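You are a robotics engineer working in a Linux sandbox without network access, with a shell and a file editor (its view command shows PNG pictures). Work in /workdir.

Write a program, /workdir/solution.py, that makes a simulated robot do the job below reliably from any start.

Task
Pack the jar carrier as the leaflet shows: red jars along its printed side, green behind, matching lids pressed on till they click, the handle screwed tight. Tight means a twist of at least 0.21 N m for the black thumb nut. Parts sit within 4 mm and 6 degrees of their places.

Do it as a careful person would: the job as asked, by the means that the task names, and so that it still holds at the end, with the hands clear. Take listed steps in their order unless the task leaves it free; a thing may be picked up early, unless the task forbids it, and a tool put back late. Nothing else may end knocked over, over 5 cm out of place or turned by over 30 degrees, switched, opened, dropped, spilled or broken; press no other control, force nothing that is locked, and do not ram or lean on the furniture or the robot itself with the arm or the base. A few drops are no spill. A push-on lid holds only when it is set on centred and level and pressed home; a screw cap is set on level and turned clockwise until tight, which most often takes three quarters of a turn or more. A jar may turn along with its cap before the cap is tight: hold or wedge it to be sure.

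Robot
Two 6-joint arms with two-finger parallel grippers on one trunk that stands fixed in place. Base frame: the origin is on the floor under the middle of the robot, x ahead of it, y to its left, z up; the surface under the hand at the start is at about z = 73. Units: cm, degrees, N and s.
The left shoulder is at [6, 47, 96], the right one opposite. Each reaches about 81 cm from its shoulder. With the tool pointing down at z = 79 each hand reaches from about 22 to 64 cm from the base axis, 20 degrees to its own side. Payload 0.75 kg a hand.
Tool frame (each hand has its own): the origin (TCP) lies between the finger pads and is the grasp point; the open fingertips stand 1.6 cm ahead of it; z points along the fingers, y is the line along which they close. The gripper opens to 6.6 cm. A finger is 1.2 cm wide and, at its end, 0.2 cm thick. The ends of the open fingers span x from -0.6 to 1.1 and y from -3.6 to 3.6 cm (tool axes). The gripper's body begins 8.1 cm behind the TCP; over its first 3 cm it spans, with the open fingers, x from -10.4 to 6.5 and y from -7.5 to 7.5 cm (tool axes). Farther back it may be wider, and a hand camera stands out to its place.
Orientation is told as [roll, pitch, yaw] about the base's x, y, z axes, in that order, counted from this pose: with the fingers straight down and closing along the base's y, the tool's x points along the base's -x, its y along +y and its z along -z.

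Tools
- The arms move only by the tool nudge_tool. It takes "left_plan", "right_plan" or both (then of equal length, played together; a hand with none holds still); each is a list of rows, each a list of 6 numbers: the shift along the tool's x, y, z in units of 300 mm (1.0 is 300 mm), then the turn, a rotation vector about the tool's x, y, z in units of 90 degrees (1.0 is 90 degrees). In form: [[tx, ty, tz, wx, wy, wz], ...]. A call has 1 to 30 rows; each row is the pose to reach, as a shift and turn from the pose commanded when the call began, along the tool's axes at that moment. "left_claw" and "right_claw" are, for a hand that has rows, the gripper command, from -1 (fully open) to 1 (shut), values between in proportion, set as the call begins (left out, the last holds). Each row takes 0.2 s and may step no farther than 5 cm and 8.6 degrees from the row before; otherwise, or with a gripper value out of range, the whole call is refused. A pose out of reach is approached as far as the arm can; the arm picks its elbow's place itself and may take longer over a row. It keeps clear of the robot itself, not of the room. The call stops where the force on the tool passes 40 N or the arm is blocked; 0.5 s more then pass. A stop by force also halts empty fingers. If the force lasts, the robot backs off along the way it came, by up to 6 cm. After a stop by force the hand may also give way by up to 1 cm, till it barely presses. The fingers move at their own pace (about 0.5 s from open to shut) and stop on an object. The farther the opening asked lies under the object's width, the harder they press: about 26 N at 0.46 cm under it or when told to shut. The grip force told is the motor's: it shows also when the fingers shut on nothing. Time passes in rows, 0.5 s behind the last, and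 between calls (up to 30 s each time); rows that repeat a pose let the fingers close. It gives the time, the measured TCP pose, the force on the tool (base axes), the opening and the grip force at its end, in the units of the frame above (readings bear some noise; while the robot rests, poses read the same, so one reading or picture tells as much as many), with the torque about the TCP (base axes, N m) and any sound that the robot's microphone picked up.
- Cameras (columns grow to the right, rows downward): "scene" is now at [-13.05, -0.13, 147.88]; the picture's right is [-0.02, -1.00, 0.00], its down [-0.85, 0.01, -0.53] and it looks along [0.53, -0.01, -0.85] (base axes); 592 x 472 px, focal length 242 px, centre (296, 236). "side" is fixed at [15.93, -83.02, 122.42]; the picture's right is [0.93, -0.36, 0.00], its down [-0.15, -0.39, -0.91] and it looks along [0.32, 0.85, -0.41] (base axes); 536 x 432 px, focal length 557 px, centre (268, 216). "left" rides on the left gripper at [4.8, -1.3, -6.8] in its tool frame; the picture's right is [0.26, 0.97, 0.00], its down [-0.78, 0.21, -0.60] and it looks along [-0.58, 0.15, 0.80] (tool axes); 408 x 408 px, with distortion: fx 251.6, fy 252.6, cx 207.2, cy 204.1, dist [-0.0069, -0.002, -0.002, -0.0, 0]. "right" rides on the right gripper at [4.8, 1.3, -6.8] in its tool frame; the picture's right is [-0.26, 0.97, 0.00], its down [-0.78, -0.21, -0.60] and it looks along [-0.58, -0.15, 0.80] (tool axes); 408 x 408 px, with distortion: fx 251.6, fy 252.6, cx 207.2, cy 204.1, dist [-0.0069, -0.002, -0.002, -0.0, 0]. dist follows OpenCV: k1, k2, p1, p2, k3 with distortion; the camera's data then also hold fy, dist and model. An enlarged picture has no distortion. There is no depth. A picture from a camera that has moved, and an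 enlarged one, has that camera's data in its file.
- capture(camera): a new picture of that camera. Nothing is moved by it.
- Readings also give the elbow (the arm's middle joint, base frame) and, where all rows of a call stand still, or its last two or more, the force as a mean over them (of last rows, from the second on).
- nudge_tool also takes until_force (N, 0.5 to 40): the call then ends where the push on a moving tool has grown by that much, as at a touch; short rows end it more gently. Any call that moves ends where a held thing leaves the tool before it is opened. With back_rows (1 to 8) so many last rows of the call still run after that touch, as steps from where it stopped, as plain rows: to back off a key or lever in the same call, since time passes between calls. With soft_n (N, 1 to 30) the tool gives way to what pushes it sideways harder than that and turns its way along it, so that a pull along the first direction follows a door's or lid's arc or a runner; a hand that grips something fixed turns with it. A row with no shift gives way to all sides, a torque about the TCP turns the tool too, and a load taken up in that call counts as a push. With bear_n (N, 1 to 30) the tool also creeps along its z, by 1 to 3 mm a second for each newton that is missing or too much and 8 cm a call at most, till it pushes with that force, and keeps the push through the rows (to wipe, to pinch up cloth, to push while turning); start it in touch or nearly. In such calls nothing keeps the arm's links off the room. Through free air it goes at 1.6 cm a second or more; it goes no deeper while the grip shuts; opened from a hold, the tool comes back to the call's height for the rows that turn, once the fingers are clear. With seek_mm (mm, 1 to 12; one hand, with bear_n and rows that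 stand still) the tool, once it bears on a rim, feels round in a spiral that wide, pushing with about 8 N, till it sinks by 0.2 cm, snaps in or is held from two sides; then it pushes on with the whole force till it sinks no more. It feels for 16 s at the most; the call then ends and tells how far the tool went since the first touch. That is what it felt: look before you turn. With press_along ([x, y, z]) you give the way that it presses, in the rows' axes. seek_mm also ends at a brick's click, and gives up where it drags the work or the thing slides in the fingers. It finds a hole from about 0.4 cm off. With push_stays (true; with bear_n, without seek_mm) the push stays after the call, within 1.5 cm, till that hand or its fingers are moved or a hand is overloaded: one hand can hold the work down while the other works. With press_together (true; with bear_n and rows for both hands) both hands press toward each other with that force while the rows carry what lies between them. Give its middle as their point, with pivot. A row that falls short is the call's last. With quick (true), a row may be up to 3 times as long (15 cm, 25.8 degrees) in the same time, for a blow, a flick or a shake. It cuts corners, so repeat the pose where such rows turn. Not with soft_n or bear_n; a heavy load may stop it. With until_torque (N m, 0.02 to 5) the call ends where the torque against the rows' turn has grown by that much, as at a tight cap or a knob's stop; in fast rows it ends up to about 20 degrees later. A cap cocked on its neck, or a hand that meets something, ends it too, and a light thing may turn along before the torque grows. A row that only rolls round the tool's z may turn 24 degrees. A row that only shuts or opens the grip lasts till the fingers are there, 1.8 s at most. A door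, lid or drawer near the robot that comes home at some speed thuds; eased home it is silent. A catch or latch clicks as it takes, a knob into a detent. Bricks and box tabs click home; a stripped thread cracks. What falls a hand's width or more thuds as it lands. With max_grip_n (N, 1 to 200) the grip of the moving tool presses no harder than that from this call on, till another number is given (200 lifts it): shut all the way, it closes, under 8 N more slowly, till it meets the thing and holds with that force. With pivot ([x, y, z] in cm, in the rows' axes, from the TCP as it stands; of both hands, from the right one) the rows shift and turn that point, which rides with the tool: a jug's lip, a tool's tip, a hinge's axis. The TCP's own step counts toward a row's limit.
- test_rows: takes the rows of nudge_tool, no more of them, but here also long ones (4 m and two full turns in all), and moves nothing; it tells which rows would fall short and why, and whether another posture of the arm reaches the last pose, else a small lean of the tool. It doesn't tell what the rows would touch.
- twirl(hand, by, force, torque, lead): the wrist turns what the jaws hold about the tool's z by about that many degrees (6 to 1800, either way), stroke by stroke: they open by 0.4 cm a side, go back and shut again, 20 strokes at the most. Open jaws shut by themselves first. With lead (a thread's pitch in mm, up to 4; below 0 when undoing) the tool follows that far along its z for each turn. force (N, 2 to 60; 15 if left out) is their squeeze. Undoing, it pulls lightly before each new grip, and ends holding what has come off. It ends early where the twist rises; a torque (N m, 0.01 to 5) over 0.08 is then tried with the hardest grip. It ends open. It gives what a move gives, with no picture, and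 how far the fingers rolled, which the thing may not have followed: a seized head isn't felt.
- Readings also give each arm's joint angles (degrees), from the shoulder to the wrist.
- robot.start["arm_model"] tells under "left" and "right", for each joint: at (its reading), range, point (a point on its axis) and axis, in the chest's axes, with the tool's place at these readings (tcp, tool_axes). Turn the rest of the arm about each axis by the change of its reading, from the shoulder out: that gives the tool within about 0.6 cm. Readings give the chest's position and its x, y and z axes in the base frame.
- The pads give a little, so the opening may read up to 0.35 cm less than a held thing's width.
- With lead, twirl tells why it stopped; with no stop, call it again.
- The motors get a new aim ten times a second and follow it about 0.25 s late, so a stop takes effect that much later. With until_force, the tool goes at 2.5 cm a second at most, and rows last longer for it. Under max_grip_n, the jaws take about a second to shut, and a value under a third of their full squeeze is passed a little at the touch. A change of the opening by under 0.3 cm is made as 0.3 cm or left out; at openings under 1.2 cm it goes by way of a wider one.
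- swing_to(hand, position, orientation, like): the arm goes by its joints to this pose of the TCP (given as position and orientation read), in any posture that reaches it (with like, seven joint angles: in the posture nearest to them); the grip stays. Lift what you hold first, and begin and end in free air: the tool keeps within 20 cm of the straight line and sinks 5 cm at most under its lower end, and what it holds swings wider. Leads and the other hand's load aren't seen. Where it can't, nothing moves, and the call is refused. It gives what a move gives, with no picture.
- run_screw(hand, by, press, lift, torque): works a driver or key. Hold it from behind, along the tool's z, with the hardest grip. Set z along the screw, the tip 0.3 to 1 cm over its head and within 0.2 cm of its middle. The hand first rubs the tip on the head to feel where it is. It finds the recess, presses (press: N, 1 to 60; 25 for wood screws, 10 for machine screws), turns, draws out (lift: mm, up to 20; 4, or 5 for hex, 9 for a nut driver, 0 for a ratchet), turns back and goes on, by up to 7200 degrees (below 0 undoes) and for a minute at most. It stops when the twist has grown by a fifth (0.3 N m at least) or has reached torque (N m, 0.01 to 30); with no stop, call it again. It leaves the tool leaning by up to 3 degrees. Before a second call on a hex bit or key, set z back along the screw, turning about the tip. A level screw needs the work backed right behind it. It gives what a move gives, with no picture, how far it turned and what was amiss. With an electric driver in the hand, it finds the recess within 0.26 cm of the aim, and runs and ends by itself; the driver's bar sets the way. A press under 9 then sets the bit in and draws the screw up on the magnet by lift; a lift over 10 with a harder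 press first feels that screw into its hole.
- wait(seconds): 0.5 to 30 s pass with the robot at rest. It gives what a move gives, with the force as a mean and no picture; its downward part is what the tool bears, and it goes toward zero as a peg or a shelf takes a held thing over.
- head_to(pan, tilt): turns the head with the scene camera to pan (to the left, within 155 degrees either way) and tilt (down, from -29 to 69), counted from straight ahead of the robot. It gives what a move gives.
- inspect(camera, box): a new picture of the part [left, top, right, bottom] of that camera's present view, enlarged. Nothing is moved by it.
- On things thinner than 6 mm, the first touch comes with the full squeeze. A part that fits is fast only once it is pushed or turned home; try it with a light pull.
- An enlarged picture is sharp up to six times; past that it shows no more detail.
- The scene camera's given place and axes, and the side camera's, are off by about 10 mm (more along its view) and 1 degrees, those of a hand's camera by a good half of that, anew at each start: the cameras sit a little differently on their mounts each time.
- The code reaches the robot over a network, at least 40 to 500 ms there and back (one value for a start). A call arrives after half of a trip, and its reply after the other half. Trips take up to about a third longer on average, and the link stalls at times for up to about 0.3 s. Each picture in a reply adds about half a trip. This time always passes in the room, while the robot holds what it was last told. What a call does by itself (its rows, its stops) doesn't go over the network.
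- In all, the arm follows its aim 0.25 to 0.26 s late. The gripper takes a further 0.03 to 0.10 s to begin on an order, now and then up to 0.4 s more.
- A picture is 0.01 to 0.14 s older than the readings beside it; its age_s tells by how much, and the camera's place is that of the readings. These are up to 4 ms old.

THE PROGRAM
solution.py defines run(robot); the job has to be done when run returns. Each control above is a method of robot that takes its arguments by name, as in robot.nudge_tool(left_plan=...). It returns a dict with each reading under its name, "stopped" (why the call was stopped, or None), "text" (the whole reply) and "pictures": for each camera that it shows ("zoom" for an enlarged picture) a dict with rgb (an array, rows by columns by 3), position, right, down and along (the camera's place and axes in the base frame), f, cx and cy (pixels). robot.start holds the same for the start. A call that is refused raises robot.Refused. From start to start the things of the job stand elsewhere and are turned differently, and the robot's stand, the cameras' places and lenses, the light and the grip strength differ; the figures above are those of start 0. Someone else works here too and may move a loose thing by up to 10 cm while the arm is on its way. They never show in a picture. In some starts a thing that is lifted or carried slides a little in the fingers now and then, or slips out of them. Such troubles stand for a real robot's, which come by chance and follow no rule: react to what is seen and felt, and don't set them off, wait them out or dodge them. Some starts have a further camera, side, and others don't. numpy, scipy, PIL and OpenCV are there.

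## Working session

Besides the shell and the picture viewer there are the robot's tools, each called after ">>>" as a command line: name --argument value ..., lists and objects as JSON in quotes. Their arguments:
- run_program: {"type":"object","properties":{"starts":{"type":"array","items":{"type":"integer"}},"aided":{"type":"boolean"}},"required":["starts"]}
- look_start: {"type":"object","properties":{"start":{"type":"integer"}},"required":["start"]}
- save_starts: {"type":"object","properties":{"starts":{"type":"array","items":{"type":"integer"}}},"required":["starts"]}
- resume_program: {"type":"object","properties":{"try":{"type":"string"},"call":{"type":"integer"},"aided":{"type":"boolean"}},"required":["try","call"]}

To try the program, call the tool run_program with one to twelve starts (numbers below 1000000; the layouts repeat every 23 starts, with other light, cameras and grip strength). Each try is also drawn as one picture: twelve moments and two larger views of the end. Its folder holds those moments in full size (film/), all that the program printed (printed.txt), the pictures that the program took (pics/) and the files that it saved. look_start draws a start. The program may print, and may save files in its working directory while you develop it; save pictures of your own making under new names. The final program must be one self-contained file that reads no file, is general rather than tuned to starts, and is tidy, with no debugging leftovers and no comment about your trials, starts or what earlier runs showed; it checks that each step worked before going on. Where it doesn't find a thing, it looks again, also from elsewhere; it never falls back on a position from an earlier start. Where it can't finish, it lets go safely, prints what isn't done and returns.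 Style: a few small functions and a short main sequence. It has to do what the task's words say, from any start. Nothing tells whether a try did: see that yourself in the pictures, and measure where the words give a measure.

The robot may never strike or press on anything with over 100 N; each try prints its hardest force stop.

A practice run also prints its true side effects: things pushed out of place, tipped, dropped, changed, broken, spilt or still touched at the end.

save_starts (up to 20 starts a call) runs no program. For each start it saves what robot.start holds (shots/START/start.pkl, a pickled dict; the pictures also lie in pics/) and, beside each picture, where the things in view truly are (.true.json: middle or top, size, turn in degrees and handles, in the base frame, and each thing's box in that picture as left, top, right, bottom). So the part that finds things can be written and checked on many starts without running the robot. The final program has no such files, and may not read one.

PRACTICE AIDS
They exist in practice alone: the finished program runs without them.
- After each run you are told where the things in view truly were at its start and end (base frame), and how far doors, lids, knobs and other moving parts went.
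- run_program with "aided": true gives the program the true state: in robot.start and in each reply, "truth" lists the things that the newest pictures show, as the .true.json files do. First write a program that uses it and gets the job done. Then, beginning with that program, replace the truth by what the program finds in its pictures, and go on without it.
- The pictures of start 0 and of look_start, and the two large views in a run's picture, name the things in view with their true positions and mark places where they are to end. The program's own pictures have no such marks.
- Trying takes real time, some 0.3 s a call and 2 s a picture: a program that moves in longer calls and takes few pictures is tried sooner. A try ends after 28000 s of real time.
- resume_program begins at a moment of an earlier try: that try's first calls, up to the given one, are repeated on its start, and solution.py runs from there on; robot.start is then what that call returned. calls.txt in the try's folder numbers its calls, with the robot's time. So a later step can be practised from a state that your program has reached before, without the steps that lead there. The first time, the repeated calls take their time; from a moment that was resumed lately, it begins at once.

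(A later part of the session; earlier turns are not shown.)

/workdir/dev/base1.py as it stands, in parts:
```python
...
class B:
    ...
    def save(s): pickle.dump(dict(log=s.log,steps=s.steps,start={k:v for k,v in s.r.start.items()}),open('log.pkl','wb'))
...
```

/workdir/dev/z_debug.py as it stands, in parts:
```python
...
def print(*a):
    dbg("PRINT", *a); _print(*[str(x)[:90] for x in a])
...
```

```bash
cd /workdir; cat src/g_job.py
```

```text
# ---------------------------------------------------------------- the job

HALVES, WHOLE = ((30, 76, -4, 44), (30, 76, -44, 4)), (30, 76, -44, 44)
LOOKOUTS = [(hand, pinch(x, y * side, TABLE + 20, -10 * side, 0)) for x, y in ((48, 24), (40, 12)) for hand, side in SIDE.items()]
ENTRIES = {"long divider": POST_TOP - FLOOR, "short divider": WALL_TOP - FLOOR, "jar": WALL_TOP - FLOOR,
           "lid": 1.2, "handle": STUD_TOP - POST_TOP, "nut": STUD_TOP - HANDLE_TOP}
UPSETS = ("jar", "handle", "lid", "nut")
THREAD, PITCH, NUT_GRASP = 0.8, 0.125, 2.2
TIGHT, WRIST_FRICTION = 0.21, 0.09
ON_STUD = spread((0.04, 0.04, 0.08), (0.3, 0.3, 0))


def aim_for(step):
    """The share of the allowed error that is aimed for. A jar is centred once more by its lid."""
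    return {"lid": 0.55, "short divider": 0.6}.get(step.kind, 0.8)


def backing(support, thing, unseen):
    """The best support for a thing or for something that rests on it."""
    return max((value for other, value in support.items() if thing in other.chain()), default=unseen)


class Packer:
    def __init__(self, robot):
        self.robot, self.world = robot, World(robot.start)
        self.planner = Planner(self.world)
        self.arms = {name: Arm(robot, hand) for name, hand in self.world.hands.items()}
        self.homes, self.dropped = {}, []

    # ---- looking

    def scene_view(self, area):
        corners = box_corners(area[:2], area[2:], (TABLE, TABLE + 9))
        pixels = self.overview.project(corners).clip(0, self.overview.free.shape[::-1])
        box = [int(value) for value in (*pixels.min(0), *pixels.max(0))]
        view = View(self.robot.inspect(camera="scene", box=box)["pictures"]["zoom"], self.world.scene)
        self.world.mask_robot(view)
        return view

    def hand_view(self, arm):
        view = arm.hand.view(self.robot.capture(camera=arm.name)["pictures"][arm.name])
        self.world.mask_robot(view)
        return view

    def table_views(self):
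        return [self.scene_view(area) for area in HALVES], self.scene_view(WHOLE)

    def first_look(self):
        self.robot.head_to(pan=0, tilt=48)
        for arm in self.arms.values():
            arm.swing_to_park()
        picture = self.robot.capture(camera="scene")["pictures"]["scene"]
        self.world.scene.put(camera_pose(picture), SCENE_DOUBT)
        self.overview = View(picture, self.world.scene)
        halves, whole = self.table_views()
        self.world.level_camera(halves)
        self.world.find_leaflet(whole)
        self.world.survey(halves, whole)
        for arm in self.arms.values():
            view = arm.hand.view(self.robot.capture(camera=arm.name)["pictures"][arm.name])
            arm.hand.calibrate_mount([view, View(self.robot.start["pictures"][arm.name], arm.hand.camera)])
            self.world.mask_robot(view)
            self.world.track([view], [])
        self.world.map_ground(whole)
        self.world.find_front(whole)
        self.search()

    def search(self, upset=()):
        """Looks with the hands' cameras for whatever the head's does not show."""
        for hand, pose in LOOKOUTS:
            if self.world.lacking():
                self.travel(self.arms[hand], pose, 6.6)
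                view = self.hand_view(self.arms[hand])
                self.world.track([view], [])
                self.world.survey([view], view, upset)

    def look(self, arm, things, scene=False):
        """Fits the belief to the hand's picture, and to one from the head if asked. Gives the supports."""
        for thing in things:
            thing.loosen()
        support = {}
        if scene:
            x, y = arm.pose[:2, 3]
            support = self.world.track([self.scene_view((x - 14, x + 14, y - 17, y + 17))], things)
        doubtful = [thing for thing in things if support.get(thing, 0) < 0.8 and (thing.shape.round or not thing.holder)]
        for thing, value in self.world.track([self.hand_view(arm)], doubtful).items():
            support[thing] = max(value, support.get(thing, 0))
        return support

    def find_things(self, step):
        """Checks where everything is, and searches for what is gone, from the head and then from the hands."""
        world = self.world
        halves, whole = self.table_views()
        world.review(halves)
        world.survey(halves, whole, UPSETS)
        for thing in (thing for thing in self.dropped if thing.lost):
            world.retrieve(halves, thing, [self.homes[thing], self.seat_of(step)])
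        self.dropped = [thing for thing in self.dropped if thing.lost]
        world.map_ground(whole)
        self.search(UPSETS)

    # ---- moving an arm about

    def travel(self, arm, pose, opening=None):
        self.park(self.arms[OTHER[arm.name]])
        self.go(arm, pose, opening)

    def go(self, arm, pose, opening=None):
        width = max(arm.hand.width, opening or 0)
        arm.move(*self.planner.route(arm.name, arm.pose, pose, width, arm.load, 2.5 if arm.load else 4.0), opening=opening)

    def park(self, arm):
        try:
            if not arm.parked:
                self.go(arm, tool_at(*PARKS[arm.name]))
                arm.parked = True
        except Trouble:
            if arm.pose[2, 3] < TABLE + 18:
                arm.through(raised(arm.pose, TABLE + 20), step=2.0)
        if arm.adrift or not arm.parked:
            arm.swing_to_park()

    def hover(self, arm, target, things, tolerance, lever=3.0, scene=False):
        """Brings the tool onto the pose that `target` gives, as exactly as the pictures tell. Gives the supports."""
        for _ in range(4):
            arm.lower(target())
            support = self.look(arm, things, scene)
            if arm.miss(target(), lever) < tolerance:
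                break
            if arm.miss(target(), lever) > 1.6:
                raise Trouble(f"the {things[0]} has shifted")
        return support

    # ---- taking and letting go

    def approach(self, arm, thing, plan):
        """Brings the open fingers round a thing."""
        grasp = inv(thing.pose) @ plan.source @ plan.grasp.tool
        clear = (TABLE + WALL_TOP if thing.kind == "carrier" else thing.top) - (thing.pose @ grasp)[2, 3] + TIP
        before = thing.pose

        def target(height):
            return within_reach(arm.name, shift(0, 0, height) @ thing.pose @ grasp)

        towering = max((jar.top - thing.top for jar in self.world.known("jar") if norm((jar.pose - before)[:2, 3]) < 9), default=0)
        self.travel(arm, target(clear + 2.0 + max(0, towering)), min(6.6, plan.grasp.width + 1.4))
        rack = [thing.parent] if getattr(thing.parent, "kind", "") == "rack" else []
        support = backing(self.look(arm, rack + [thing], scene=True), thing, 0)
        if support < LEAST_SUPPORT.get(thing.kind, 0.55) or norm((thing.pose - before)[:3, 3]) > 1.2:
            raise Trouble(f"the {thing} is not where it was")
        if self.hover(arm, lambda: target(clear + 0.4), [thing], 0.18).get(thing, 1) < 0.3:
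            raise Trouble(f"the {thing} has been moved")
        arm.lower(target(0), free=False)
        if arm.pose[2, 3] - target(0)[2, 3] > 1.0:
            raise Trouble(f"the fingers did not get round the {thing}")
        return grasp

    def pick(self, arm, thing, plan):
        grasp = self.approach(arm, thing, plan)
        x, _, z, _, pitch, _ = untwist(inv(arm.pose) @ thing.pose @ grasp)
        arm.grip(0)
        if not arm.holds(thing.kind):
            raise Trouble(f"the fingers did not close on the {thing}")
        self.homes[thing] = thing.parent, thing.pose
        thing.hold(arm.hand, twist((x, 0, z, 0, pitch, 0)) @ inv(plan.grasp.tool))
        arm.load, arm.took = thing, arm.pose

    def withdraw(self, arm, top):
        """Opens the fingers a little and draws them up, to above that height."""
        arm.load = None
        arm.grip(min(6.6, arm.hand.width + 1.0))
        arm.through(shift(0, 0, np.clip(top + TIP + 1.5 - arm.pose[2, 3], 1, 5.5)) @ arm.pose, step=0.8)

    def release(self, arm, parent, level):
        thing = arm.load
        thing.set_down(parent, level)
        self.withdraw(arm, thing.top)
        beside = self.world.known("short divider") if thing.packed and thing.kind in ("jar", "lid") else []
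        if self.look(arm, [thing] + beside, scene=True).get(thing, 1) < 0.5:
            if "divider" in thing.kind:
                self.give_up_on(thing)
            raise Trouble(f"the {thing} did not stay where it was put")

    def give_up_on(self, thing):
        thing.lost, thing.holder = True, None
        self.dropped.append(thing)

    # ---- putting things down

    def tool_for(self, arm, goal, height=0.0):
        """The tool's pose that puts the load so high over the goal."""
        return within_reach(arm.name, shift(0, 0, height) @ goal @ inv(arm.load.local))

    def stance(self, arm, goal):
        """The goal, turned the way round in which the load is best put there as it is held now."""
        cost, pose = self.planner.as_held(arm.load, goal)
        if cost >= NEVER:
            raise Trouble(f"the {arm.load} can't be put down as it is held")
        return pose

    def sink(self, arm, pose, tolerance, forces=(4, 8)):
        """Pushes harder and harder till the tool is about down at the pose. Tells how far above it stays."""
        last = 0
        for force in forces:
            if arm.pose[2, 3] - pose[2, 3] < tolerance:
                break
            arm.press(pose, force, last)
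            last = force
        return arm.pose[2, 3] - pose[2, 3]

    def bring(self, arm, base, place):
        """Holds the load over its place on the base, or on the table. Gives that place, turned as the load is to go in."""
        thing = arm.load
        for _ in range(3):
            held, origin = thing.local, base.pose if base else np.eye(4)
            goal = self.stance(arm, origin @ place)
            self.travel(arm, self.tool_for(arm, goal, ENTRIES[thing.kind] + 2.5 if base else 2.0))
            if backing(self.look(arm, [thing, base] if base else [thing], scene=True), base, 1) < 0.5:
                raise Trouble(f"the {base} is not where it was")
            if norm(untwist(inv(held) @ thing.local) * (1, 1, 1, 8, 8, 0)) < (0.5 if base else 1.0):
                break
        return inv(origin) @ goal

    def put_on_table(self, arm, goal):
        pose = self.tool_for(arm, self.bring(arm, None, goal))
        arm.lower(pose, free=False)
        if self.sink(arm, pose, 0.05, (3,)) > 0.7:
            raise Trouble(f"the {arm.load} met something on the table")
        self.release(arm, None, TABLE)

    def tip_in(self, arm, place, rim):
        """Brings a divider past a rim one end after the other, each held off from its side."""
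        thing, carrier = arm.load, self.world.carrier
        slant = np.degrees(0.62 / thing.shape.radius)

        def target(along, height, angle):
            return self.tool_for(arm, carrier.pose @ place @ shift(0, along, rim + height) @ turn("x", angle))

        arm.through(target(0, 2.0, 0))
        self.hover(arm, lambda: target(0.35, 1.15, slant), [thing, carrier], 0.18, 6.0, scene=True)
        arm.through(target(0.4, 0, slant), target(-0.45, -0.1, slant), target(-0.45, -0.8, 0), step=0.3, free=False)
        self.sink(arm, target(-0.45, -0.8, 0), 0.4)
        self.look(arm, [thing], scene=True)
        if apply(inv(carrier.pose @ place) @ thing.pose, thing.shape.corners[::2])[:, 2].max() > rim - 0.15:
            raise Trouble(f"the {thing} caught on a rim")

    def seat(self, arm, base, place):
        pose = self.tool_for(arm, base.pose @ place)
        arm.through(pose, step=0.4, free=False)
        if self.sink(arm, pose, 0.05, (3, 6, 10)) > 0.4:
            raise Trouble(f"the {arm.load} did not go home")
        arm.press(arm.pose, 1.5, 1.5)

    def centre(self, arm, place):
        """Shifts the load where it stands till it is at its place, aiming off by what the arm falls short."""
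        thing, carrier, aim = arm.load, self.world.carrier, np.zeros(2)
        for _ in range(4):
            self.look(arm, [thing])
            goal = min(stances(thing.kind, carrier.pose @ place), key=lambda pose: norm(pose - thing.pose))
            if arm.miss(self.tool_for(arm, goal), 0 if thing.shape.round else 5) < (0.13 if thing.kind == "lid" else 0.2):
                break
            pose = self.tool_for(arm, shift(*aim) @ goal)
            arm.through(shift(0, 0, 0.3) @ pose, pose, step=0.2, free=False)
            aim = (aim + 0.7 * (goal - thing.pose)[:2, 3]).clip(-0.3, 0.3)
            if thing.kind == "lid":
                jar = self.occupant("jar", shift(0, 0, -LID_SEAT) @ place)
                jar.put(standing(*thing.pose[:2, 3], 0, jar.pose[2, 3]), jar.play(), carrier)

    def fit_divider(self, arm, base, place):
        for rim in (POST_TOP, WALL_TOP) if arm.load.kind == "long divider" else (WALL_TOP,):
            self.tip_in(arm, place, rim - FLOOR)
        self.seat(arm, base, place)

    def fit_jar(self, arm, base, place):
        self.hover(arm, lambda: self.tool_for(arm, base.pose @ place, ENTRIES["jar"] + 0.5), [arm.load, base], 0.2)
        self.seat(arm, base, place)

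    def fit_lid(self, arm, jar, place):
        self.hover(arm, lambda: self.tool_for(arm, jar.pose @ place, ENTRIES["lid"] + 0.5), [arm.load, jar], 0.15)
        pose, last, arm.heard = self.tool_for(arm, jar.pose @ place), 0, ""
        arm.through(shift(0, 0, 0.6) @ pose, step=0.3, free=False)
        for force in (5, 16, 21, 26, 32):
            arm.press(pose, force, last)
            last = force
            if arm.heard or arm.pose[2, 3] - pose[2, 3] > 0.7:
                break
        arm.press(arm.pose, 1.0, last)
        if not arm.heard:
            raise Trouble(f"the {arm.load} did not click")

    def threaded(self, arm, place):
        """How far the studs stand in the held handle's holes, by what the pictures show."""
        self.look(arm, [arm.load, self.world.carrier], scene=True)
        holes = apply(inv(self.world.carrier.pose) @ arm.load.pose, [(0, y, 0) for y in (-STUD_Y, STUD_Y)])
        return STUD_TOP - holes[:, 2]

    def fit_handle(self, arm, base, place):
        def target(height):
            return self.tool_for(arm, base.pose @ place, ENTRIES["handle"] + height)

        self.hover(arm, lambda: target(0.6), [arm.load, base], 0.12, STUD_Y, scene=True)
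        arm.lower(target(0), free=False)
        for radius in (0, 0.3, 0.55):
            if radius:
                arm.rub(target(0), 5, radius)
            arm.press(target(0), 6, 5 if radius else 0)
            if self.threaded(arm, place).min() > 0.25:
                return self.seat(arm, base, place)
        raise Trouble("the handle did not find the studs")

    def fit_nut(self, arm, base, place):
        """Slides a nut down its stud to where the thread begins."""
        def target(height):
            return self.tool_for(arm, base.pose @ place, height)

        self.hover(arm, lambda: target(ENTRIES["nut"] + 0.6), [arm.load, base], 0.12, scene=True)
< truncated lines 318-382 >
        arm.load.fade(1.0, arm.load.play())
        self.look(arm, [arm.load], scene=True)
        if tilt_of(arm.took @ arm.load.local) > 6:
            self.retrace(arm)
            self.look(arm, [arm.load], scene=True)

    # ---- making room and reach

    def set_aside(self, thing, plan):
        if plan.cost >= NEVER:
            raise Trouble(f"there is no room for the {thing}")
        self.pick(self.arms[plan.hand], thing, plan)
        self.put_on_table(self.arms[plan.hand], plan.goal)

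    def own_hand(self, thing, carrier):
        """The hand that will pack a loose thing when the carrier has that pose."""
        if thing.kind != "nut":
            return next(step.hand for step in STEPS if step.kind == thing.kind)
        others = [nut.pose[1, 3] for nut in self.world.known("nut") if nut is not thing]
        stud = apply(carrier, (0, STUD_Y if thing.pose[1, 3] > max(others, default=0) else -STUD_Y, 0))
        return "left" if stud[1] > 0 else "right"

    def pass_on(self, thing, hand):
        """Brings a thing within that hand's reach, if it is not and there is a spot for it."""
        if not self.planner.reaches(thing, hand) and (plan := self.planner.via_table(thing, None, hand)).cost < 18:
            self.set_aside(thing, plan)

    def clear_way(self, pose, blockers):
        """Takes these things out of the carrier's way to a pose. The nuts go to their hands first, while there is room."""
        reserved = [(self.world.carrier.shape, way) for way in self.planner.slide([pose])[0]]
        nuts = [nut for nut in self.world.known("nut") if not nut.packed]
        hands = {thing: self.own_hand(thing, pose) for thing in nuts + blockers}
        for thing, hand in hands.items():
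            before = thing.pose[:2, 3]
            self.pass_on(thing, hand)
            if thing in blockers or norm(thing.pose[:2, 3] - before) > 2:
                plans = (self.planner.via_table(thing, None, name, reserved) for name in (hand, OTHER[hand]))
                self.set_aside(thing, next((plan for plan in plans if plan.cost < 30), NO_PLAN))

    def draw_carrier(self, steps, insist=False):
        """Slides the carrier to where these steps are better reached, after clearing its way."""
        carrier, planner = self.world.carrier, self.planner
        now = NEVER if insist else planner.strain(carrier.pose[None], steps)[0]
        for cost, pose, blockers in itertools.islice(planner.work_poses(steps), 40):
            if cost > now - 2:
                break
            with supposing(carrier, carrier.pose, blockers):
                movable = planner.direct(carrier, pose).cost < NEVER
            with supposing(carrier, pose, blockers):
                ready = movable and self.next_move(steps[0])[0].cost < 16
            if ready:
                self.clear_way(pose, blockers)
                return self.pull(pose)

    def pull(self, pose):
        carrier = self.world.carrier
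        plan = self.planner.direct(carrier, pose)
        arm = self.arms[plan.hand]
        self.approach(arm, carrier, plan)
        arm.grip(0)
        grasp = inv(carrier.pose) @ arm.pose
        arm.move(sweep(arm.name, arm.pose, pose @ grasp, 0.5), free=False)
        moved = arm.pose @ inv(grasp)
        carrier.slid_to(standing(*moved[:2, 3], yaw_of(moved)), 0.5, 2)
        self.withdraw(arm, arm.pose[2, 3] + 1)
        if self.look(arm, [carrier], scene=True).get(carrier, 0) < 0.5:
            raise Trouble("the carrier did not follow")

    def expect(self, arm, thing, pose):
        """Looks whether a thing that was pushed or let fall lies about this pose."""
        thing.slid_to(pose, 0.8, 4)
        if self.look(arm, [thing], scene=True).get(thing, 0) < 0.8:
            thing.lost = True
            raise Trouble(f"the {thing} did not follow")

    def drag(self, lid):
        plan = self.planner.dragging(lid)
        if plan.cost >= NEVER:
            raise Trouble(f"the {lid} is out of reach")
        arm = self.arms[plan.hand]
        self.approach(arm, lid, plan)
        arm.press(plan.source @ plan.grasp.tool, 5)
        arm.draw(plan.goal @ plan.grasp.tool, 5)
        arm.through(shift(0, 0, 3) @ arm.pose)
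        self.expect(arm, lid, plan.goal)

    def lay_flat(self, handle):
        """Tilts the handle off its edge, and draws the fingers from under it."""
        plan, flat = self.planner.tipping(handle)
        if plan.cost >= NEVER:
            raise Trouble("there is no room to turn the handle over")
        arm, tool = self.arms[plan.hand], plan.goal @ plan.grasp.tool
        self.pick(arm, handle, plan)
        self.travel(arm, within_reach(arm.name, shift(0, 0, 3) @ tool))
        self.look(arm, [handle], scene=True)
        arm.lower(tool, free=False)
        arm.load, handle.holder = None, None
        handle.slid_to(flat, 0.8, 4)
        arm.grip(arm.hand.width + 1.0)
        arm.through(tool @ shift(0, 0, -3), shift(0, 0, 3) @ tool @ shift(0, 0, -4))
        self.expect(arm, handle, flat)

    def stand_up(self, thing, needed):
        """Makes one move toward setting a toppled thing upright. If it is needed now, what is in its way is moved."""
        if thing.kind == "handle":
            return self.lay_flat(thing)
        plan = self.planner.righting(thing)
        others = [other for other in self.world.known() if other.kind in LOWS and not (other.packed or toppled(other.pose))]
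        if plan.cost < NEVER:
            self.set_aside(thing, plan)
        elif needed and others:
            nearest = min(others, key=lambda other: norm((other.pose - thing.pose @ shift(0, 0, thing.shape.height / 2))[:2, 3]))
            self.set_aside(nearest, self.planner.via_table(nearest, None, self.own_hand(nearest, self.world.carrier.pose)))

    # ---- the steps

    def occupant(self, kind, place):
        """The thing of a kind that is at a place in the carrier, if one is."""
        goal = self.world.carrier.pose @ place
        return next((thing for thing in self.world.known(kind) if norm((thing.pose - goal)[:3, 3]) < 2.2), None)

    def seat_of(self, step):
        """What a step's thing rests on, and its pose there."""
        jar = step.kind == "lid" and self.occupant("jar", shift(0, 0, -LID_SEAT) @ step.place)
        return (jar, jar.pose @ shift(0, 0, LID_SEAT)) if jar else (self.world.carrier, self.world.carrier.pose @ step.place)

    def suits(self, thing, step):
        return thing.kind == step.kind and thing.colour == self.world.row_colours.get(step.row, "")

    def loose(self, step):
        placed = [self.occupant(other.kind, other.place) for other in STEPS if other.kind == step.kind]
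        things = [t for t in self.world.known() if self.suits(t, step) and not (t.packed and t in placed)]
        things = [thing for thing in things if not toppled(thing.pose)]
        return [thing for thing in things if self.planner.in_carrier(thing.pose)] or things

    def fault(self, step):
        """How far the step's thing is from its place, as a share of what is allowed.
        The walls hold a divider's ends, and a notch holds a short one's middle."""
        thing = self.world.known("carrier") and self.occupant(step.kind, step.place)
        if not thing or not thing.packed or step.kind == "nut" and thing.twist < TIGHT:
            return np.inf
        offset = inv(self.world.carrier.pose @ step.place) @ thing.pose
        yaw = 0 if thing.shape.round else (yaw_of(offset) + 90) % 180 - 90
        free = {"long divider": [0, 2], "short divider": [2]}.get(step.kind, [0, 1, 2])
        return max(norm(offset[free, 3]) / 0.4, np.hypot(tilt_of(offset), yaw) / 6)

    def next_move(self, step):
        return self.planner.onward(self.loose(step), self.world.carrier.pose @ step.place, step.hand)

    def fetch(self, steps):
        """Picks up a thing for the first step, by way of the table if no one grasp serves both ends."""
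        for _ in range(5):
            plan, thing, via_table = self.next_move(steps[0])
            if thing is None:
                raise Trouble(f"no loose {steps[0]} is to be seen")
            if plan.cost > 14 and thing.kind == "lid" and self.planner.grip_cost(thing, thing.pose) > 5:
                self.drag(thing)
            elif plan.cost > 30:
                self.draw_carrier(steps, insist=True)
            elif via_table:
                self.set_aside(thing, plan)
            else:
                self.pick(self.arms[plan.hand], thing, plan)
                return self.arms[plan.hand]
        raise Trouble(f"the {thing} can't be brought to its place")

    def place(self, steps):
        """Brings a thing to the first step's place."""
        step = steps[0]
        arm = self.fetch(steps)
        arm.load.packed = False
        self.insert(arm, step)
        arm.load.packed = True
        self.settle(arm, step)

    def adjust(self, thing, step, detour=None):
        """Shifts a thing that sits at its place to the middle of it."""
        plan = self.planner.direct(thing, thing.pose)
        if plan.cost >= NEVER:
            raise Trouble(f"the {thing} sits badly and is out of reach")
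        self.pick(self.arms[plan.hand], thing, plan)
        if detour is not None:
            self.centre(self.arms[plan.hand], detour @ step.place)
        self.settle(self.arms[plan.hand], step)

    def straighten(self, divider, step):
        """Pushes a skewed short divider straight with the front jar that it leans toward."""
        x, y = (inv(self.world.carrier.pose) @ divider.pose)[:2, 1]
        side = -np.sign(x * y)
        cell = np.array([-CELL_X, step.place[1, 3] + side * CELL_X])
        pushers = [other for other in STEPS if norm(other.place[:2, 3] - cell) < 1 and self.fault(other) < 2]
        if not pushers:
            return self.adjust(divider, step)
        self.adjust(self.occupant(pushers[-1].kind, pushers[-1].place), pushers[-1], shift(0, -0.55 * side))

    def settle(self, arm, step):
        base, pose = self.seat_of(step)
        if step.kind in ("short divider", "jar", "lid"):
            self.centre(arm, step.place)
        self.release(arm, base, arm.load.pose[2, 3] if step.kind == "nut" else pose[2, 3])

    def pack(self, steps):
        """Does what the first step still needs."""
        step = steps[0]
        thing = self.occupant(step.kind, step.place)
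        if thing and "divider" in step.kind and self.fault(step) > 1.5 and self.fault(STEPS[3]) > 2:
            thing.packed = False
        if not thing or not thing.packed:
            self.place(steps)
        elif step.kind == "short divider":
            self.straighten(thing, step)
        elif step.kind != "nut":
            self.adjust(thing, step)
        if step.kind == "nut" and self.occupant("nut", step.place):
            self.tighten(self.occupant("nut", step.place), step)

    def put_back(self, arm):
        """Puts a thing that could not be packed back where it was taken."""
        parent, pose = self.homes[arm.load]
        if parent is None:
            return self.put_on_table(arm, pose)
        place = inv(parent.pose) @ pose
        if parent.kind == "rack":
            place = min((slot for _, slot in RACKED), key=lambda slot: norm(slot - place))
        place = self.bring(arm, parent, place)
        self.hover(arm, lambda: self.tool_for(arm, parent.pose @ place, 1.5), [arm.load, parent], 0.15, 6.0, scene=True)
        try:
            self.seat(arm, parent, place)
        except Trouble:
            arm.rub(self.tool_for(arm, parent.pose @ place, 0.9), 3, 0.6)
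            self.seat(arm, parent, place)
        self.release(arm, parent, (parent.pose @ place)[2, 3])

    def put_anywhere(self, arm):
        for spot in self.planner.free_spots(arm.load, arm.name, arm.name, []):
            if self.planner.as_held(arm.load, spot)[0] < 20:
                return self.put_on_table(arm, spot)

    def clear_hands(self):
        """Empties both hands and parks them."""
        for arm in self.arms.values():
            for put in (self.put_back, self.put_anywhere, self.retrace):
                if arm.load and arm.holds(arm.load.kind) and not arm.load.packed:
                    with contextlib.suppress(Trouble):
                        put(arm)
            if arm.load:
                self.give_up_on(arm.load)
            if arm.load or arm.reading("grasp_force") > 3:
                self.withdraw(arm, arm.pose[2, 3])
            self.park(arm)

    def recover(self, step):
        self.clear_hands()
        self.find_things(step)
        for thing in 3 * self.world.known():
            if toppled(thing.pose):
                self.stand_up(thing, self.suits(thing, step) and not self.loose(step))

    def achieve(self, number):
        """Works at a step till the pictures show it done. It asks for less margin with every attempt."""
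        step, stopped = STEPS[number], False
        for allowed in np.linspace(aim_for(step), 1.0, 7):
            try:
                if stopped:
                    self.recover(step)
                    if self.fault(step) < allowed:
                        return
                if (number in (0, 1, 3) or stopped) and self.fault(step) > 2.5:
                    self.draw_carrier(STEPS[number:])
                self.pack(STEPS[number:])
                stopped = self.fault(step) > 2
                if self.fault(step) < allowed:
                    return
            except Trouble as trouble:
                stopped = True
                print(f"Looking again: {trouble}")
        if self.fault(step) > 2:
            raise Trouble(f"the {step} could not be packed")

    def inspect(self, numbers):
        """Looks at the carrier with the hands out of the way. Gives those of the steps that are not done."""
        self.clear_hands()
        carrier, packed = self.world.carrier, [thing for thing in self.world.known() if thing.packed]
        for thing in [carrier] + packed:
            thing.loosen()
        x, y = carrier.pose[:2, 3]
        view = self.scene_view((x - 10, x + 16, y - 16, y + 16))
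        if self.world.track([view], [carrier] + packed).get(carrier, 0) > 0.7 and all("divider" in t.kind for t in packed):
            self.world.note_print(view)
        return [number for number in numbers if self.fault(STEPS[number]) > aim_for(STEPS[number]) + 0.1]


def run(robot):
    packer = Packer(robot)
    try:
        packer.first_look()
        for stage in STAGES:
            for number in stage:
                packer.achieve(number)
            for number in packer.inspect(sorted({*SHORTS, *stage})):
                packer.achieve(number)
        packer.clear_hands()
    except Trouble as trouble:
        print(f"Giving up: {trouble}")
        with contextlib.suppress(Trouble):
            packer.clear_hands()
    undone = [str(step) for step in STEPS if packer.fault(step) > 1]
    print("Not done: " + ", ".join(undone) if undone else "The carrier is packed.")
```

```bash
cd /workdir; sed -n 312,385p src/g_job.py; cat src/f_arm.py; ls runs/048_start131/pics | sed -n '330,470p' | tr '\n' ' '
```

```text
    def fit_nut(self, arm, base, place):
        """Slides a nut down its stud to where the thread begins."""
        def target(height):
            return self.tool_for(arm, base.pose @ place, height)

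        self.hover(arm, lambda: target(ENTRIES["nut"] + 0.6), [arm.load, base], 0.12, scene=True)
        arm.lower(target(ENTRIES["nut"] - 0.3), free=False)
        for radius in (0, 0.35):
            if radius:
                arm.rub(target(ENTRIES["nut"]), 4, radius)
            arm.through(target(THREAD - 0.1), step=0.25, free=False)
            if self.sink(arm, target(THREAD), 0.15, (4,)) < 0.35:
                return arm.press(arm.pose, 1.5, 1.5)
        raise Trouble("the nut did not find its stud")

    def over_nut(self, arm, nut, step, twisted, height=0.0):
        """The upright tool on the stud's axis, so high over its grip on the nut and so far turned from the arm."""
        tool = standing(*(self.world.carrier.pose @ step.place)[:2, 3], 0, nut.pose[2, 3] + NUT_GRASP + height)
        return tool @ turn("z", heading_of(arm.name, tool @ DOWN)[0] + twisted) @ DOWN

    def tighten(self, nut, step):
        """Turns a nut that sits on its stud, stroke by stroke, till it is tight."""
        carrier = self.world.carrier
        arm = min(self.arms.values(), key=lambda arm: norm(nut.pose[:3, 3] - shoulder(arm.name)))
        self.travel(arm, self.over_nut(arm, nut, step, 0, 2.5), WIDTHS["nut"] + 1.0)
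        for _ in range(12):
            arm.roll(-WRIST_TURN - arm.hand.angles[5])
            twisted = heading_of(arm.name, arm.pose)[1]
            nut.put(raised(carrier.pose @ step.place, nut.pose[2, 3]), ON_STUD, carrier)
            self.hover(arm, lambda: self.over_nut(arm, nut, step, twisted), [carrier], 0.22)
            if arm.pose[2, 3] < nut.pose[2, 3] + NUT_GRASP - 0.35:
                arm.through(self.over_nut(arm, nut, step, twisted))
            arm.grip(0)
            if not arm.holds("nut"):
                raise Trouble("the fingers did not close on the nut")
            height, start = (nut.pose - carrier.pose @ step.place)[2, 3], arm.hand.angles[5]
            if height > THREAD - 0.2:
                arm.press(arm.pose, 3)
            nut.twist = arm.screw(23 if height > 0.24 else 7) - WRIST_FRICTION
            nut.base = shift(0, 0, -min(height, PITCH * (arm.hand.angles[5] - start) / 360)) @ nut.base
            if nut.twist > TIGHT:
                break
            arm.grip(WIDTHS["nut"] + 1.0)
            arm.through(raised(arm.pose, nut.pose[2, 3] + NUT_GRASP + 0.8))
        self.withdraw(arm, nut.top)
        arm.roll(-arm.hand.angles[5])
        self.look(arm, [nut, carrier], scene=True)

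    def insert(self, arm, step):
        """Fits the load at the step's place, with a fresh start if it catches."""
        thing, base = arm.load, self.seat_of(step)[0]
        fit = getattr(self, "fit_" + thing.kind.split()[-1])
        for attempts_left in (2, 1, 0):
            place = self.bring(arm, base, shift(0, 0, LID_SEAT) if thing.kind == "lid" else step.place)
            try:
                return fit(arm, base, place)
            except Trouble as trouble:
                if not attempts_left or not arm.holds(thing.kind):
                    raise
                print(f"Trying again: {trouble}")
            if not thing.shape.round:
                self.level(arm)

    def retrace(self, arm):
        """Takes the tool back to where it took its load, which levels out in the fingers as it touches down."""
        self.travel(arm, within_reach(arm.name, shift(0, 0, 8) @ arm.took))
        arm.through(arm.took, step=0.4, free=False)

    def level(self, arm):
        """Shows the side of a long load to the head's camera, and touches it down if it hangs askew in the fingers."""
        self.travel(arm, self.tool_for(arm, self.homes[arm.load][1], 8.0))
        arm.load.fade(1.0, arm.load.play())
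        self.look(arm, [arm.load], scene=True)
        if tilt_of(arm.took @ arm.load.local) > 6:

# ---------------------------------------------------------------- moving an arm

STIFFNESS = np.array([130, 245, 245, 50, 50, 12])
FRICTION = np.array([0.22, 0.72, 0.35, 0.1, 0.05, 0.25])
LEARNING = np.array([0.6, 0.6, 0.6, 0.3, 0.3, 0.3])
MOST_BIAS = np.array([0.8, 1.2, 2.5, 0.5, 1.0, 0.6])
JOINT_ENDS = np.array([180, -9.1, 180, 180, 180, 180])
WRIST_TURN = 158.0
WEIGHTS = {"jar": 1.8, "handle": 0.5}
PARKS = {hand: ([30, 38 * side, 100], [0, -40, -62 * side]) for hand, side in SIDE.items()}


def giving(hand, angles, weight, point):
    """How far each joint gives under a weight at a point, which is told from the joints' frames."""
    frames = np.array(joint_frames(hand, angles))
    axes = frames[np.arange(6), :3, ["xyz".index(axis) for axis in JOINT_AXES]]
    torques = (axes * np.cross(point - frames[:6, :3, 3], (0, 0, -weight))).sum(1) / 100
    return np.degrees(torques / STIFFNESS)


def sagging(angles):
    """How far the joints give under the arm's own weight."""
    upper, fore, tool = np.cos(np.radians(np.cumsum(angles[[1, 2, 4]])))
    return np.array([0, 0.42 * upper + 0.94 * fore + 0.2 * tool, 0.58 * fore + 0.2 * tool, 0, 0, 0])


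class Arm:
    """Brings the tool to true poses, leading each joint's command by its sag and friction."""

    def __init__(self, robot, hand):
        self.robot, self.hand, self.name = robot, hand, hand.name
        self.bias, self.drag, self.command = np.zeros(6), np.zeros(6), hand.read
        self.parked, self.adrift, self.reply, self.heard = False, True, robot.start, ""
        self.load, self.took = None, None

    @property
    def pose(self):
        return self.hand.tool.pose

    def reading(self, name):
        return self.reply[f"{self.name}_{name}"]

    def call(self, tool, **arguments):
        try:
            self.reply = getattr(self.robot, tool)(**arguments)
        except self.robot.Refused as refusal:
            raise Trouble(f"a move was refused: {refusal}") from refusal
        self.hand.take(self.reply)
        self.heard += "".join(line for line in self.reply["text"].splitlines() if line.startswith("heard"))
        return self.reply

    def holds(self, kind):
        """Whether the fingers are as far apart as they are on such a thing."""
        return 0.7 * WIDTHS[kind] < self.hand.width + 0.15 < WIDTHS[kind] + 0.5

    def swing_to_park(self):
        position, orientation = PARKS[self.name]
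        self.call("swing_to", hand=self.name, position=position, orientation=orientation)
        self.command, self.drag, self.parked, self.adrift = tool_at(position, orientation), np.zeros(6), True, False

    def lead(self, angles, push=0.0):
        """How far the commands have to lead the joints for the tool to push down with that force."""
        weight = WEIGHTS.get(self.load.kind, 0) if self.load else 0
        return (self.bias + FRICTION * self.drag - sagging(angles)
                + giving(self.name, angles, push - weight, joint_frames(self.name, angles)[-1][:3, 3]))

    def commands_for(self, poses, pushes=0.0):
        commands, turned = [], self.hand.angles
        for angles, push in zip(map(self.hand.angles_for, poses), np.broadcast_to(pushes, len(poses))):
            moving = np.abs(angles - turned) > 0.08
            self.drag, turned = np.where(moving, np.sign(angles - turned), self.drag), np.where(moving, angles, turned)
            command = joint_frames(self.name, np.minimum(angles + self.lead(angles, push), JOINT_ENDS))[-1]
            last = commands[-1] if commands else self.command
            change = untwist(inv(last) @ command)
            count = int(max(norm(change[:3]) / 4.8, np.degrees(norm(change[3:])) / 8.2)) + 1
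            commands += [last @ twist(change * (k + 1) / count) for k in range(count)]
        return commands

    def send(self, commands, opening=None, **options):
        """Plays the commands, in as many calls as it takes. Tells whether they ended on a torque that was asked."""
        if opening is not None:
            options[self.name + "_claw"] = float(np.clip(1 - opening / 3.3, -1, 1))
        for first in range(0, len(commands), 30):
            chunk = commands[first:first + 30]
            rows = [(untwist(inv(self.command) @ command) / np.repeat((30, np.pi / 2), 3)).tolist() for command in chunk]
            self.call("nudge_tool", **{self.name + "_plan": rows}, **options)
            self.command, self.parked = chunk[-1], False
            if "out of reach" in self.reply["text"]:
                self.lose_command()
                if not np.allclose(rows, 0):
                    raise Trouble("a pose was out of reach")
            if self.reply["stopped"]:
                self.lose_command()
                if "until_torque" in options and "torque" in self.reply["stopped"]:
                    return True
                raise Trouble(self.reply["stopped"])
            if self.load and not self.holds(self.load.kind):
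                raise Trouble(f"the {self.load} slipped out")
        return False

    def lose_command(self):
        """After a call that moved the command by itself, it is taken to be where the joints would rest."""
        self.drag, self.adrift = np.zeros(6), True
        self.command = joint_frames(self.name, self.hand.angles + self.lead(self.hand.angles))[-1]

    def move(self, *legs, opening=None, free=True):
        """Goes along legs of poses, with a short halt after each. In free air it learns how the joints sag."""
        self.send(self.commands_for([pose for leg in legs for pose in leg + leg[-1:]]), opening)
        short = (self.pose - legs[-1][-1])[:3, 3]
        if free and (norm(short) > 3 or short[2] > 0.8 and self.reading("contact_force")[2] > 16):
            raise Trouble("the hand met something")
        if free:
            angles = self.hand.angles
            error = joints_for(self.name, self.command) - angles - self.lead(angles)
            self.bias = np.clip(self.bias + LEARNING * error.clip(-1, 1), -MOST_BIAS, MOST_BIAS)

    def press(self, pose, force, start=0.0):
        """Pushes straight down with a force that grows to so many N, if the tool is held at this pose."""
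        pushes = np.r_[np.linspace(start, force, int(abs(force - start) / 2.5) + 2)[1:], force]
        self.send(self.commands_for([within_reach(self.name, pose)] * len(pushes), pushes))

    def rub(self, pose, force, radius):
        """Feels round a pose in a spiral that wide, pushing down with that force."""
        shares = np.linspace(0, 1, 30)
        spiral = [shift(*(radius * share * turn("z", 1080 * share)[:2, 0])) @ pose for share in shares]
        self.send(self.commands_for([within_reach(self.name, pose) for pose in spiral], force))

    def draw(self, pose, force):
        """Slides the tool to a pose, pushing down with that force."""
        self.send(self.commands_for(sweep(self.name, self.pose, within_reach(self.name, pose), 0.4), force))

    def through(self, *poses, step=0.5, **options):
        """Goes slowly from pose to pose."""
        poses = [within_reach(self.name, pose) for pose in poses]
        self.move(*(sweep(self.name, a, b, step) for a, b in zip([self.pose] + poses, poses)), **options)

    def lower(self, pose, **options):
        """Comes onto a pose from straight above, so that friction always acts on the joints alike."""
        self.through(raised(pose, max(self.pose[2, 3] - 0.3, pose[2, 3] + 0.5)), pose, **options)

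    def miss(self, pose, lever=3.0):
        """How far sideways the tool is from a pose, with its turn counted at so many cm."""
        return np.hypot(norm(pose[:2, 3] - self.pose[:2, 3]), lever * norm(untwist(inv(pose) @ self.pose)[3:]))

    def roll(self, angle, step=23.0, **options):
        """Turns the last joint alone, clockwise for a tool that points down."""
        angles = np.linspace(0, angle, int(abs(angle) / step) + 2)
        return self.send([self.command @ turn("z", value) for value in np.r_[angles[1:], angle, angle]], **options)

    def screw(self, step):
        """Turns what is gripped as far as the wrist goes or till it binds. Tells the greatest twist that was read."""
        twists = [0.0]
        if self.roll(WRIST_TURN - self.hand.angles[5], step, until_torque=0.15):
            while len(twists) < 6 and max(twists) < 0.37:
                self.roll(2.0)
                twists.append(self.reading("wrist_torque")[2])
        return max(twists)

    def grip(self, opening):
        self.send([self.command] * 3, opening)
377_right.png 379_right.json 379_right.png 383_zoom.json 383_zoom.png 384_right.json 384_right.png 386_right.json 386_right.png 393_right.json 393_right.png 395_right.json 395_right.png 398_zoom.json 398_zoom.png 399_right.json 399_right.png 401_zoom.json 401_zoom.png 402_right.json 402_right.png 404_right.json 404_right.png 409_zoom.json 409_zoom.png 410_right.json 410_right.png 412_right.json 412_right.png 414_right.json 414_right.png 420_right.json 420_right.png 423_zoom.json 423_zoom.png 424_right.json 424_right.png 426_zoom.json 426_zoom.png 427_right.json 427_right.png 429_right.json 429_right.png 431_right.json 431_right.png 434_right.json 434_right.png 436_right.json 436_right.png 441_zoom.json 441_zoom.png 442_right.json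 442_right.png 444_right.json 444_right.png 446_right.json 446_right.png 451_right.json 451_right.png 453_right.json 453_right.png 455_right.json 455_right.png 457_right.json 457_right.png 461_zoom.json 461_zoom.png 462_right.json 462_right.png 464_zoom.json 464_zoom.png 465_right.json 465_right.png 467_right.json 467_right.png 472_zoom.json 472_zoom.png 473_right.json 473_right.png 475_right.json 475_right.png 480_right.json 480_right.png 484_zoom.json 484_zoom.png 485_right.json 485_right.png 487_zoom.json 487_zoom.png 488_right.json 488_right.png 490_right.json 490_right.png 494_zoom.json 494_zoom.png 495_right.json 495_right.png 497_right.json 497_right.png 499_right.json 499_right.png 501_right.json 501_right.png 508_right.json 508_right.png 510_right.json 510_right.png 512_right.json 512_right.png 515_zoom.json 515_zoom.png 516_right.json 516_right.png 518_zoom.json 518_zoom.png 519_right.json 519_right.png 521_right.json 521_right.png 526_zoom.json 526_zoom.png 527_right.json 527_right.png 529_right.json 529_right.png 531_right.json 531_right.png 533_right.json 533_right.png 536_right.json 536_right.png 543_right.json 543_right.png 546_zoom.json 546_zoom.png 547_right.json 547_right.png 549_zoom.json 549_zoom.png 551_zoom.json 551_zoom.png 
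```

```bash
cd /workdir; ls runs/048_start131/pics/*.png | xargs -n1 basename | sed -n '235,320p' | tr '\n' ' '; grep -c . runs/048_start131/calls.txt; grep -E "capture|inspect" runs/048_start131/calls.txt | awk '{print NR, $0}' | sed -n '225,300p' | tr '\n' ';'
```

```text
551_zoom.png 552_left.png 554_left.png 556_left.png 560_zoom.png 561_left.png 563_zoom.png 564_left.png 567_zoom.png 568_left.png 570_zoom.png 571_left.png 573_zoom.png 574_left.png 577_zoom.png 578_left.png 584_zoom.png 585_left.png 587_zoom.png 589_zoom.png 590_left.png 592_left.png 596_zoom.png 597_left.png 599_zoom.png 600_left.png 602_zoom.png 603_left.png 606_zoom.png 607_left.png 609_zoom.png 610_left.png 616_zoom.png 617_left.png 621_left.png 627_zoom.png 628_zoom.png 629_zoom.png 634_left.png 640_zoom.png 641_zoom.png 642_zoom.png 646_left.png 652_zoom.png 653_zoom.png 654_zoom.png 659_left.png 665_zoom.png 666_zoom.png 667_zoom.png 671_left.png 677_zoom.png 678_zoom.png 679_zoom.png 684_left.png 686_left.png 692_zoom.png 693_zoom.png 694_zoom.png 698_left.png 649
225 485 751.2 s capture;226 487 753.8 s capture;227 494 764.5 s capture;228 497 767.8 s inspect;229 498 768.0 s capture;230 500 772.0 s inspect;231 502 775.7 s inspect;232 503 775.8 s capture;233 505 777.8 s capture;234 507 780.0 s capture;235 511 789.2 s inspect;236 512 789.5 s capture;237 514 792.2 s inspect;238 515 792.6 s capture;239 517 794.5 s inspect;240 518 794.8 s capture;241 520 796.9 s inspect;242 521 797.3 s capture;243 523 799.3 s inspect;244 524 799.7 s capture;245 527 802.9 s inspect;246 528 803.2 s capture;247 534 810.7 s inspect;248 535 811.0 s capture;249 537 815.1 s inspect;250 539 817.7 s inspect;251 540 817.8 s capture;252 542 820.9 s capture;253 546 828.9 s inspect;254 547 829.2 s capture;255 549 832.4 s inspect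;256 550 832.7 s capture;257 552 835.9 s inspect;258 553 836.2 s capture;259 555 839.7 s inspect;260 556 840.1 s capture;261 558 843.9 s inspect;262 559 844.2 s capture;263 565 852.8 s inspect;264 566 853.5 s capture;265 570 861.2 s capture;266 576 876.9 s inspect;267 577 877.0 s inspect;268 578 877.1 s inspect;269 582 886.1 s capture;270 588 902.4 s inspect;271 589 902.5 s inspect;272 590 902.5 s inspect;273 594 911.3 s capture;274 600 927.1 s inspect;275 601 927.2 s inspect;276 602 927.2 s inspect;277 606 935.8 s capture;278 612 951.8 s inspect;279 613 951.9 s inspect;280 614 952.0 s inspect;281 618 960.5 s capture;282 624 976.2 s inspect;283 625 976.3 s inspect;284 626 976.4 s inspect;285 630 985.2 s capture;286 632 987.5 s capture;287 638 1003.6 s inspect;288 639 1003.6 s inspect;289 640 1003.7 s inspect;290 644 1012.3 s capture;
```

```bash
cd /workdir; python3 - <<'E'
from PIL import Image, ImageDraw
import glob
names="578_left 585_left 590_left 592_left 597_left 600_left 603_left 607_left 610_left 617_left 621_left 634_left".split()
W=408
im=Image.new('RGB',(W*4,W*3))
for i,n in enumerate(names):
    p=Image.open(f'runs/048_start131/pics/{n}.png').convert('RGB').resize((W,W))
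    ImageDraw.Draw(p).text((4,4),n,fill=(255,255,0))
    im.paste(p,((i%4)*W,(i//4)*W))
im.save('/tmp/m131.png')
E
```

```text
(no output)
```

View /tmp/m131.png

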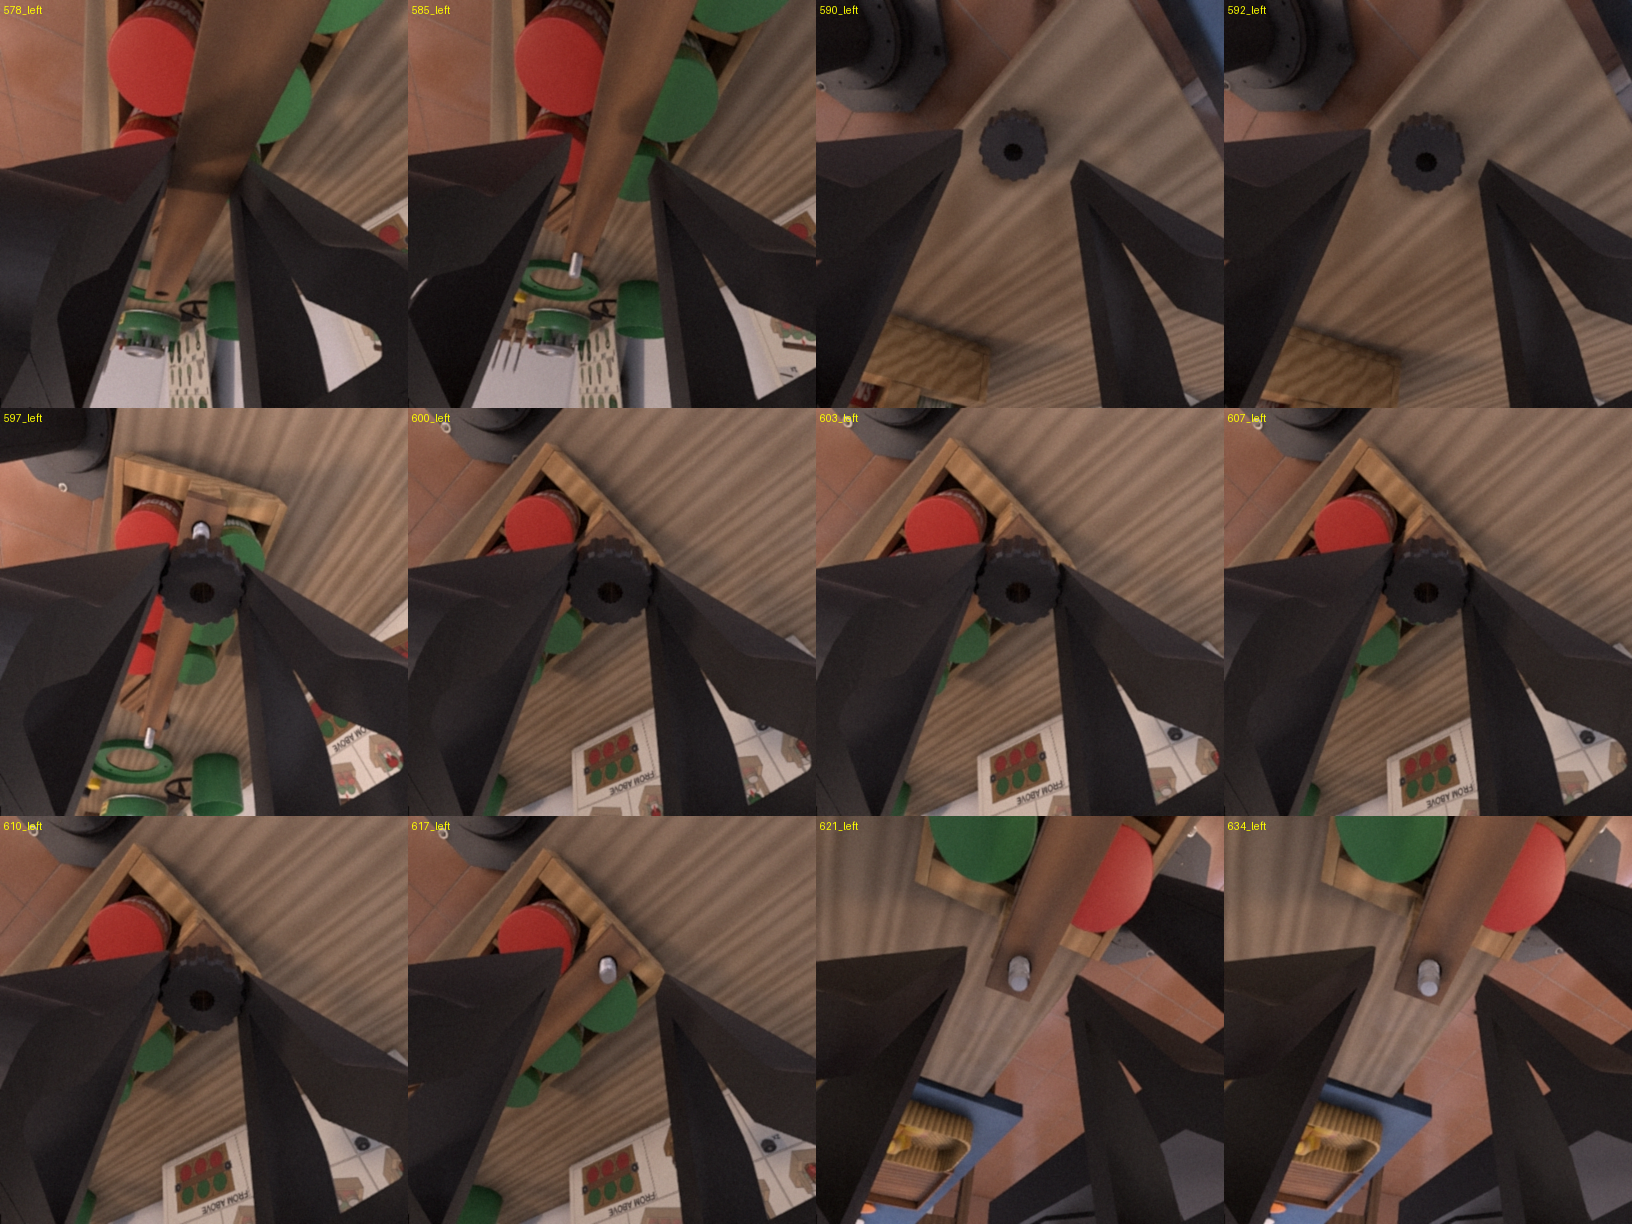

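```bash
cd /workdir; python3 - <<'E'
from PIL import Image, ImageDraw
names="596_zoom 599_zoom 602_zoom 606_zoom 609_zoom 616_zoom".split()
W=620
im=Image.new('RGB',(W*3,W*2))
for i,n in enumerate(names):
    p=Image.open(f'runs/048_start131/pics/{n}.png').convert('RGB')
    print(n,p.size)
    p.thumbnail((W,W))
    ImageDraw.Draw(p).text((4,4),n,fill=(255,255,0))
    im.paste(p,((i%3)*W,(i//3)*W))
im.save('/tmp/m131.png')
E
cat runs/048_start131/pics/610_left.json; echo; cat runs/048_start131/pics/617_left.json; echo; cat runs/048_start131/pics/607_left.json; ls runs/048_start131
```

```text
596_zoom (592, 472)
599_zoom (592, 472)
602_zoom (592, 472)
606_zoom (592, 472)
609_zoom (592, 472)
616_zoom (592, 472)
{"position": [36.39, 11.39, 98.82], "right": [0.5494, 0.835, 0.0306], "down": [0.7034, -0.4819, 0.5225], "along": [0.451, -0.2656, -0.8521], "f": 251.6, "cx": 207.2, "cy": 204.1, "fy": 252.6, "dist": [-0.0069, -0.002, -0.002, -0.0, 0], "model": "radial", "age_s": 0.021}
{"position": [36.31, 11.43, 99.02], "right": [0.5458, 0.8373, 0.0301], "down": [0.709, -0.4808, 0.5158], "along": [0.4464, -0.2602, -0.8562], "f": 251.6, "cx": 207.2, "cy": 204.1, "fy": 252.6, "dist": [-0.0069, -0.002, -0.002, -0.0, 0], "model": "radial", "age_s": 0.049}
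{"position": [36.22, 11.34, 98.74], "right": [0.549, 0.8351, 0.0325], "down": [0.704, -0.4831, 0.5207], "along": [0.4504, -0.263, -0.8531], "f": 251.6, "cx": 207.2, "cy": 204.1, "fy": 252.6, "dist": [-0.0069, -0.002, -0.002, -0.0, 0], "model": "radial", "age_s": 0.033}calls.txt
film
film.png
pics
printed.txt
solution.py
```

View /tmp/m131.png

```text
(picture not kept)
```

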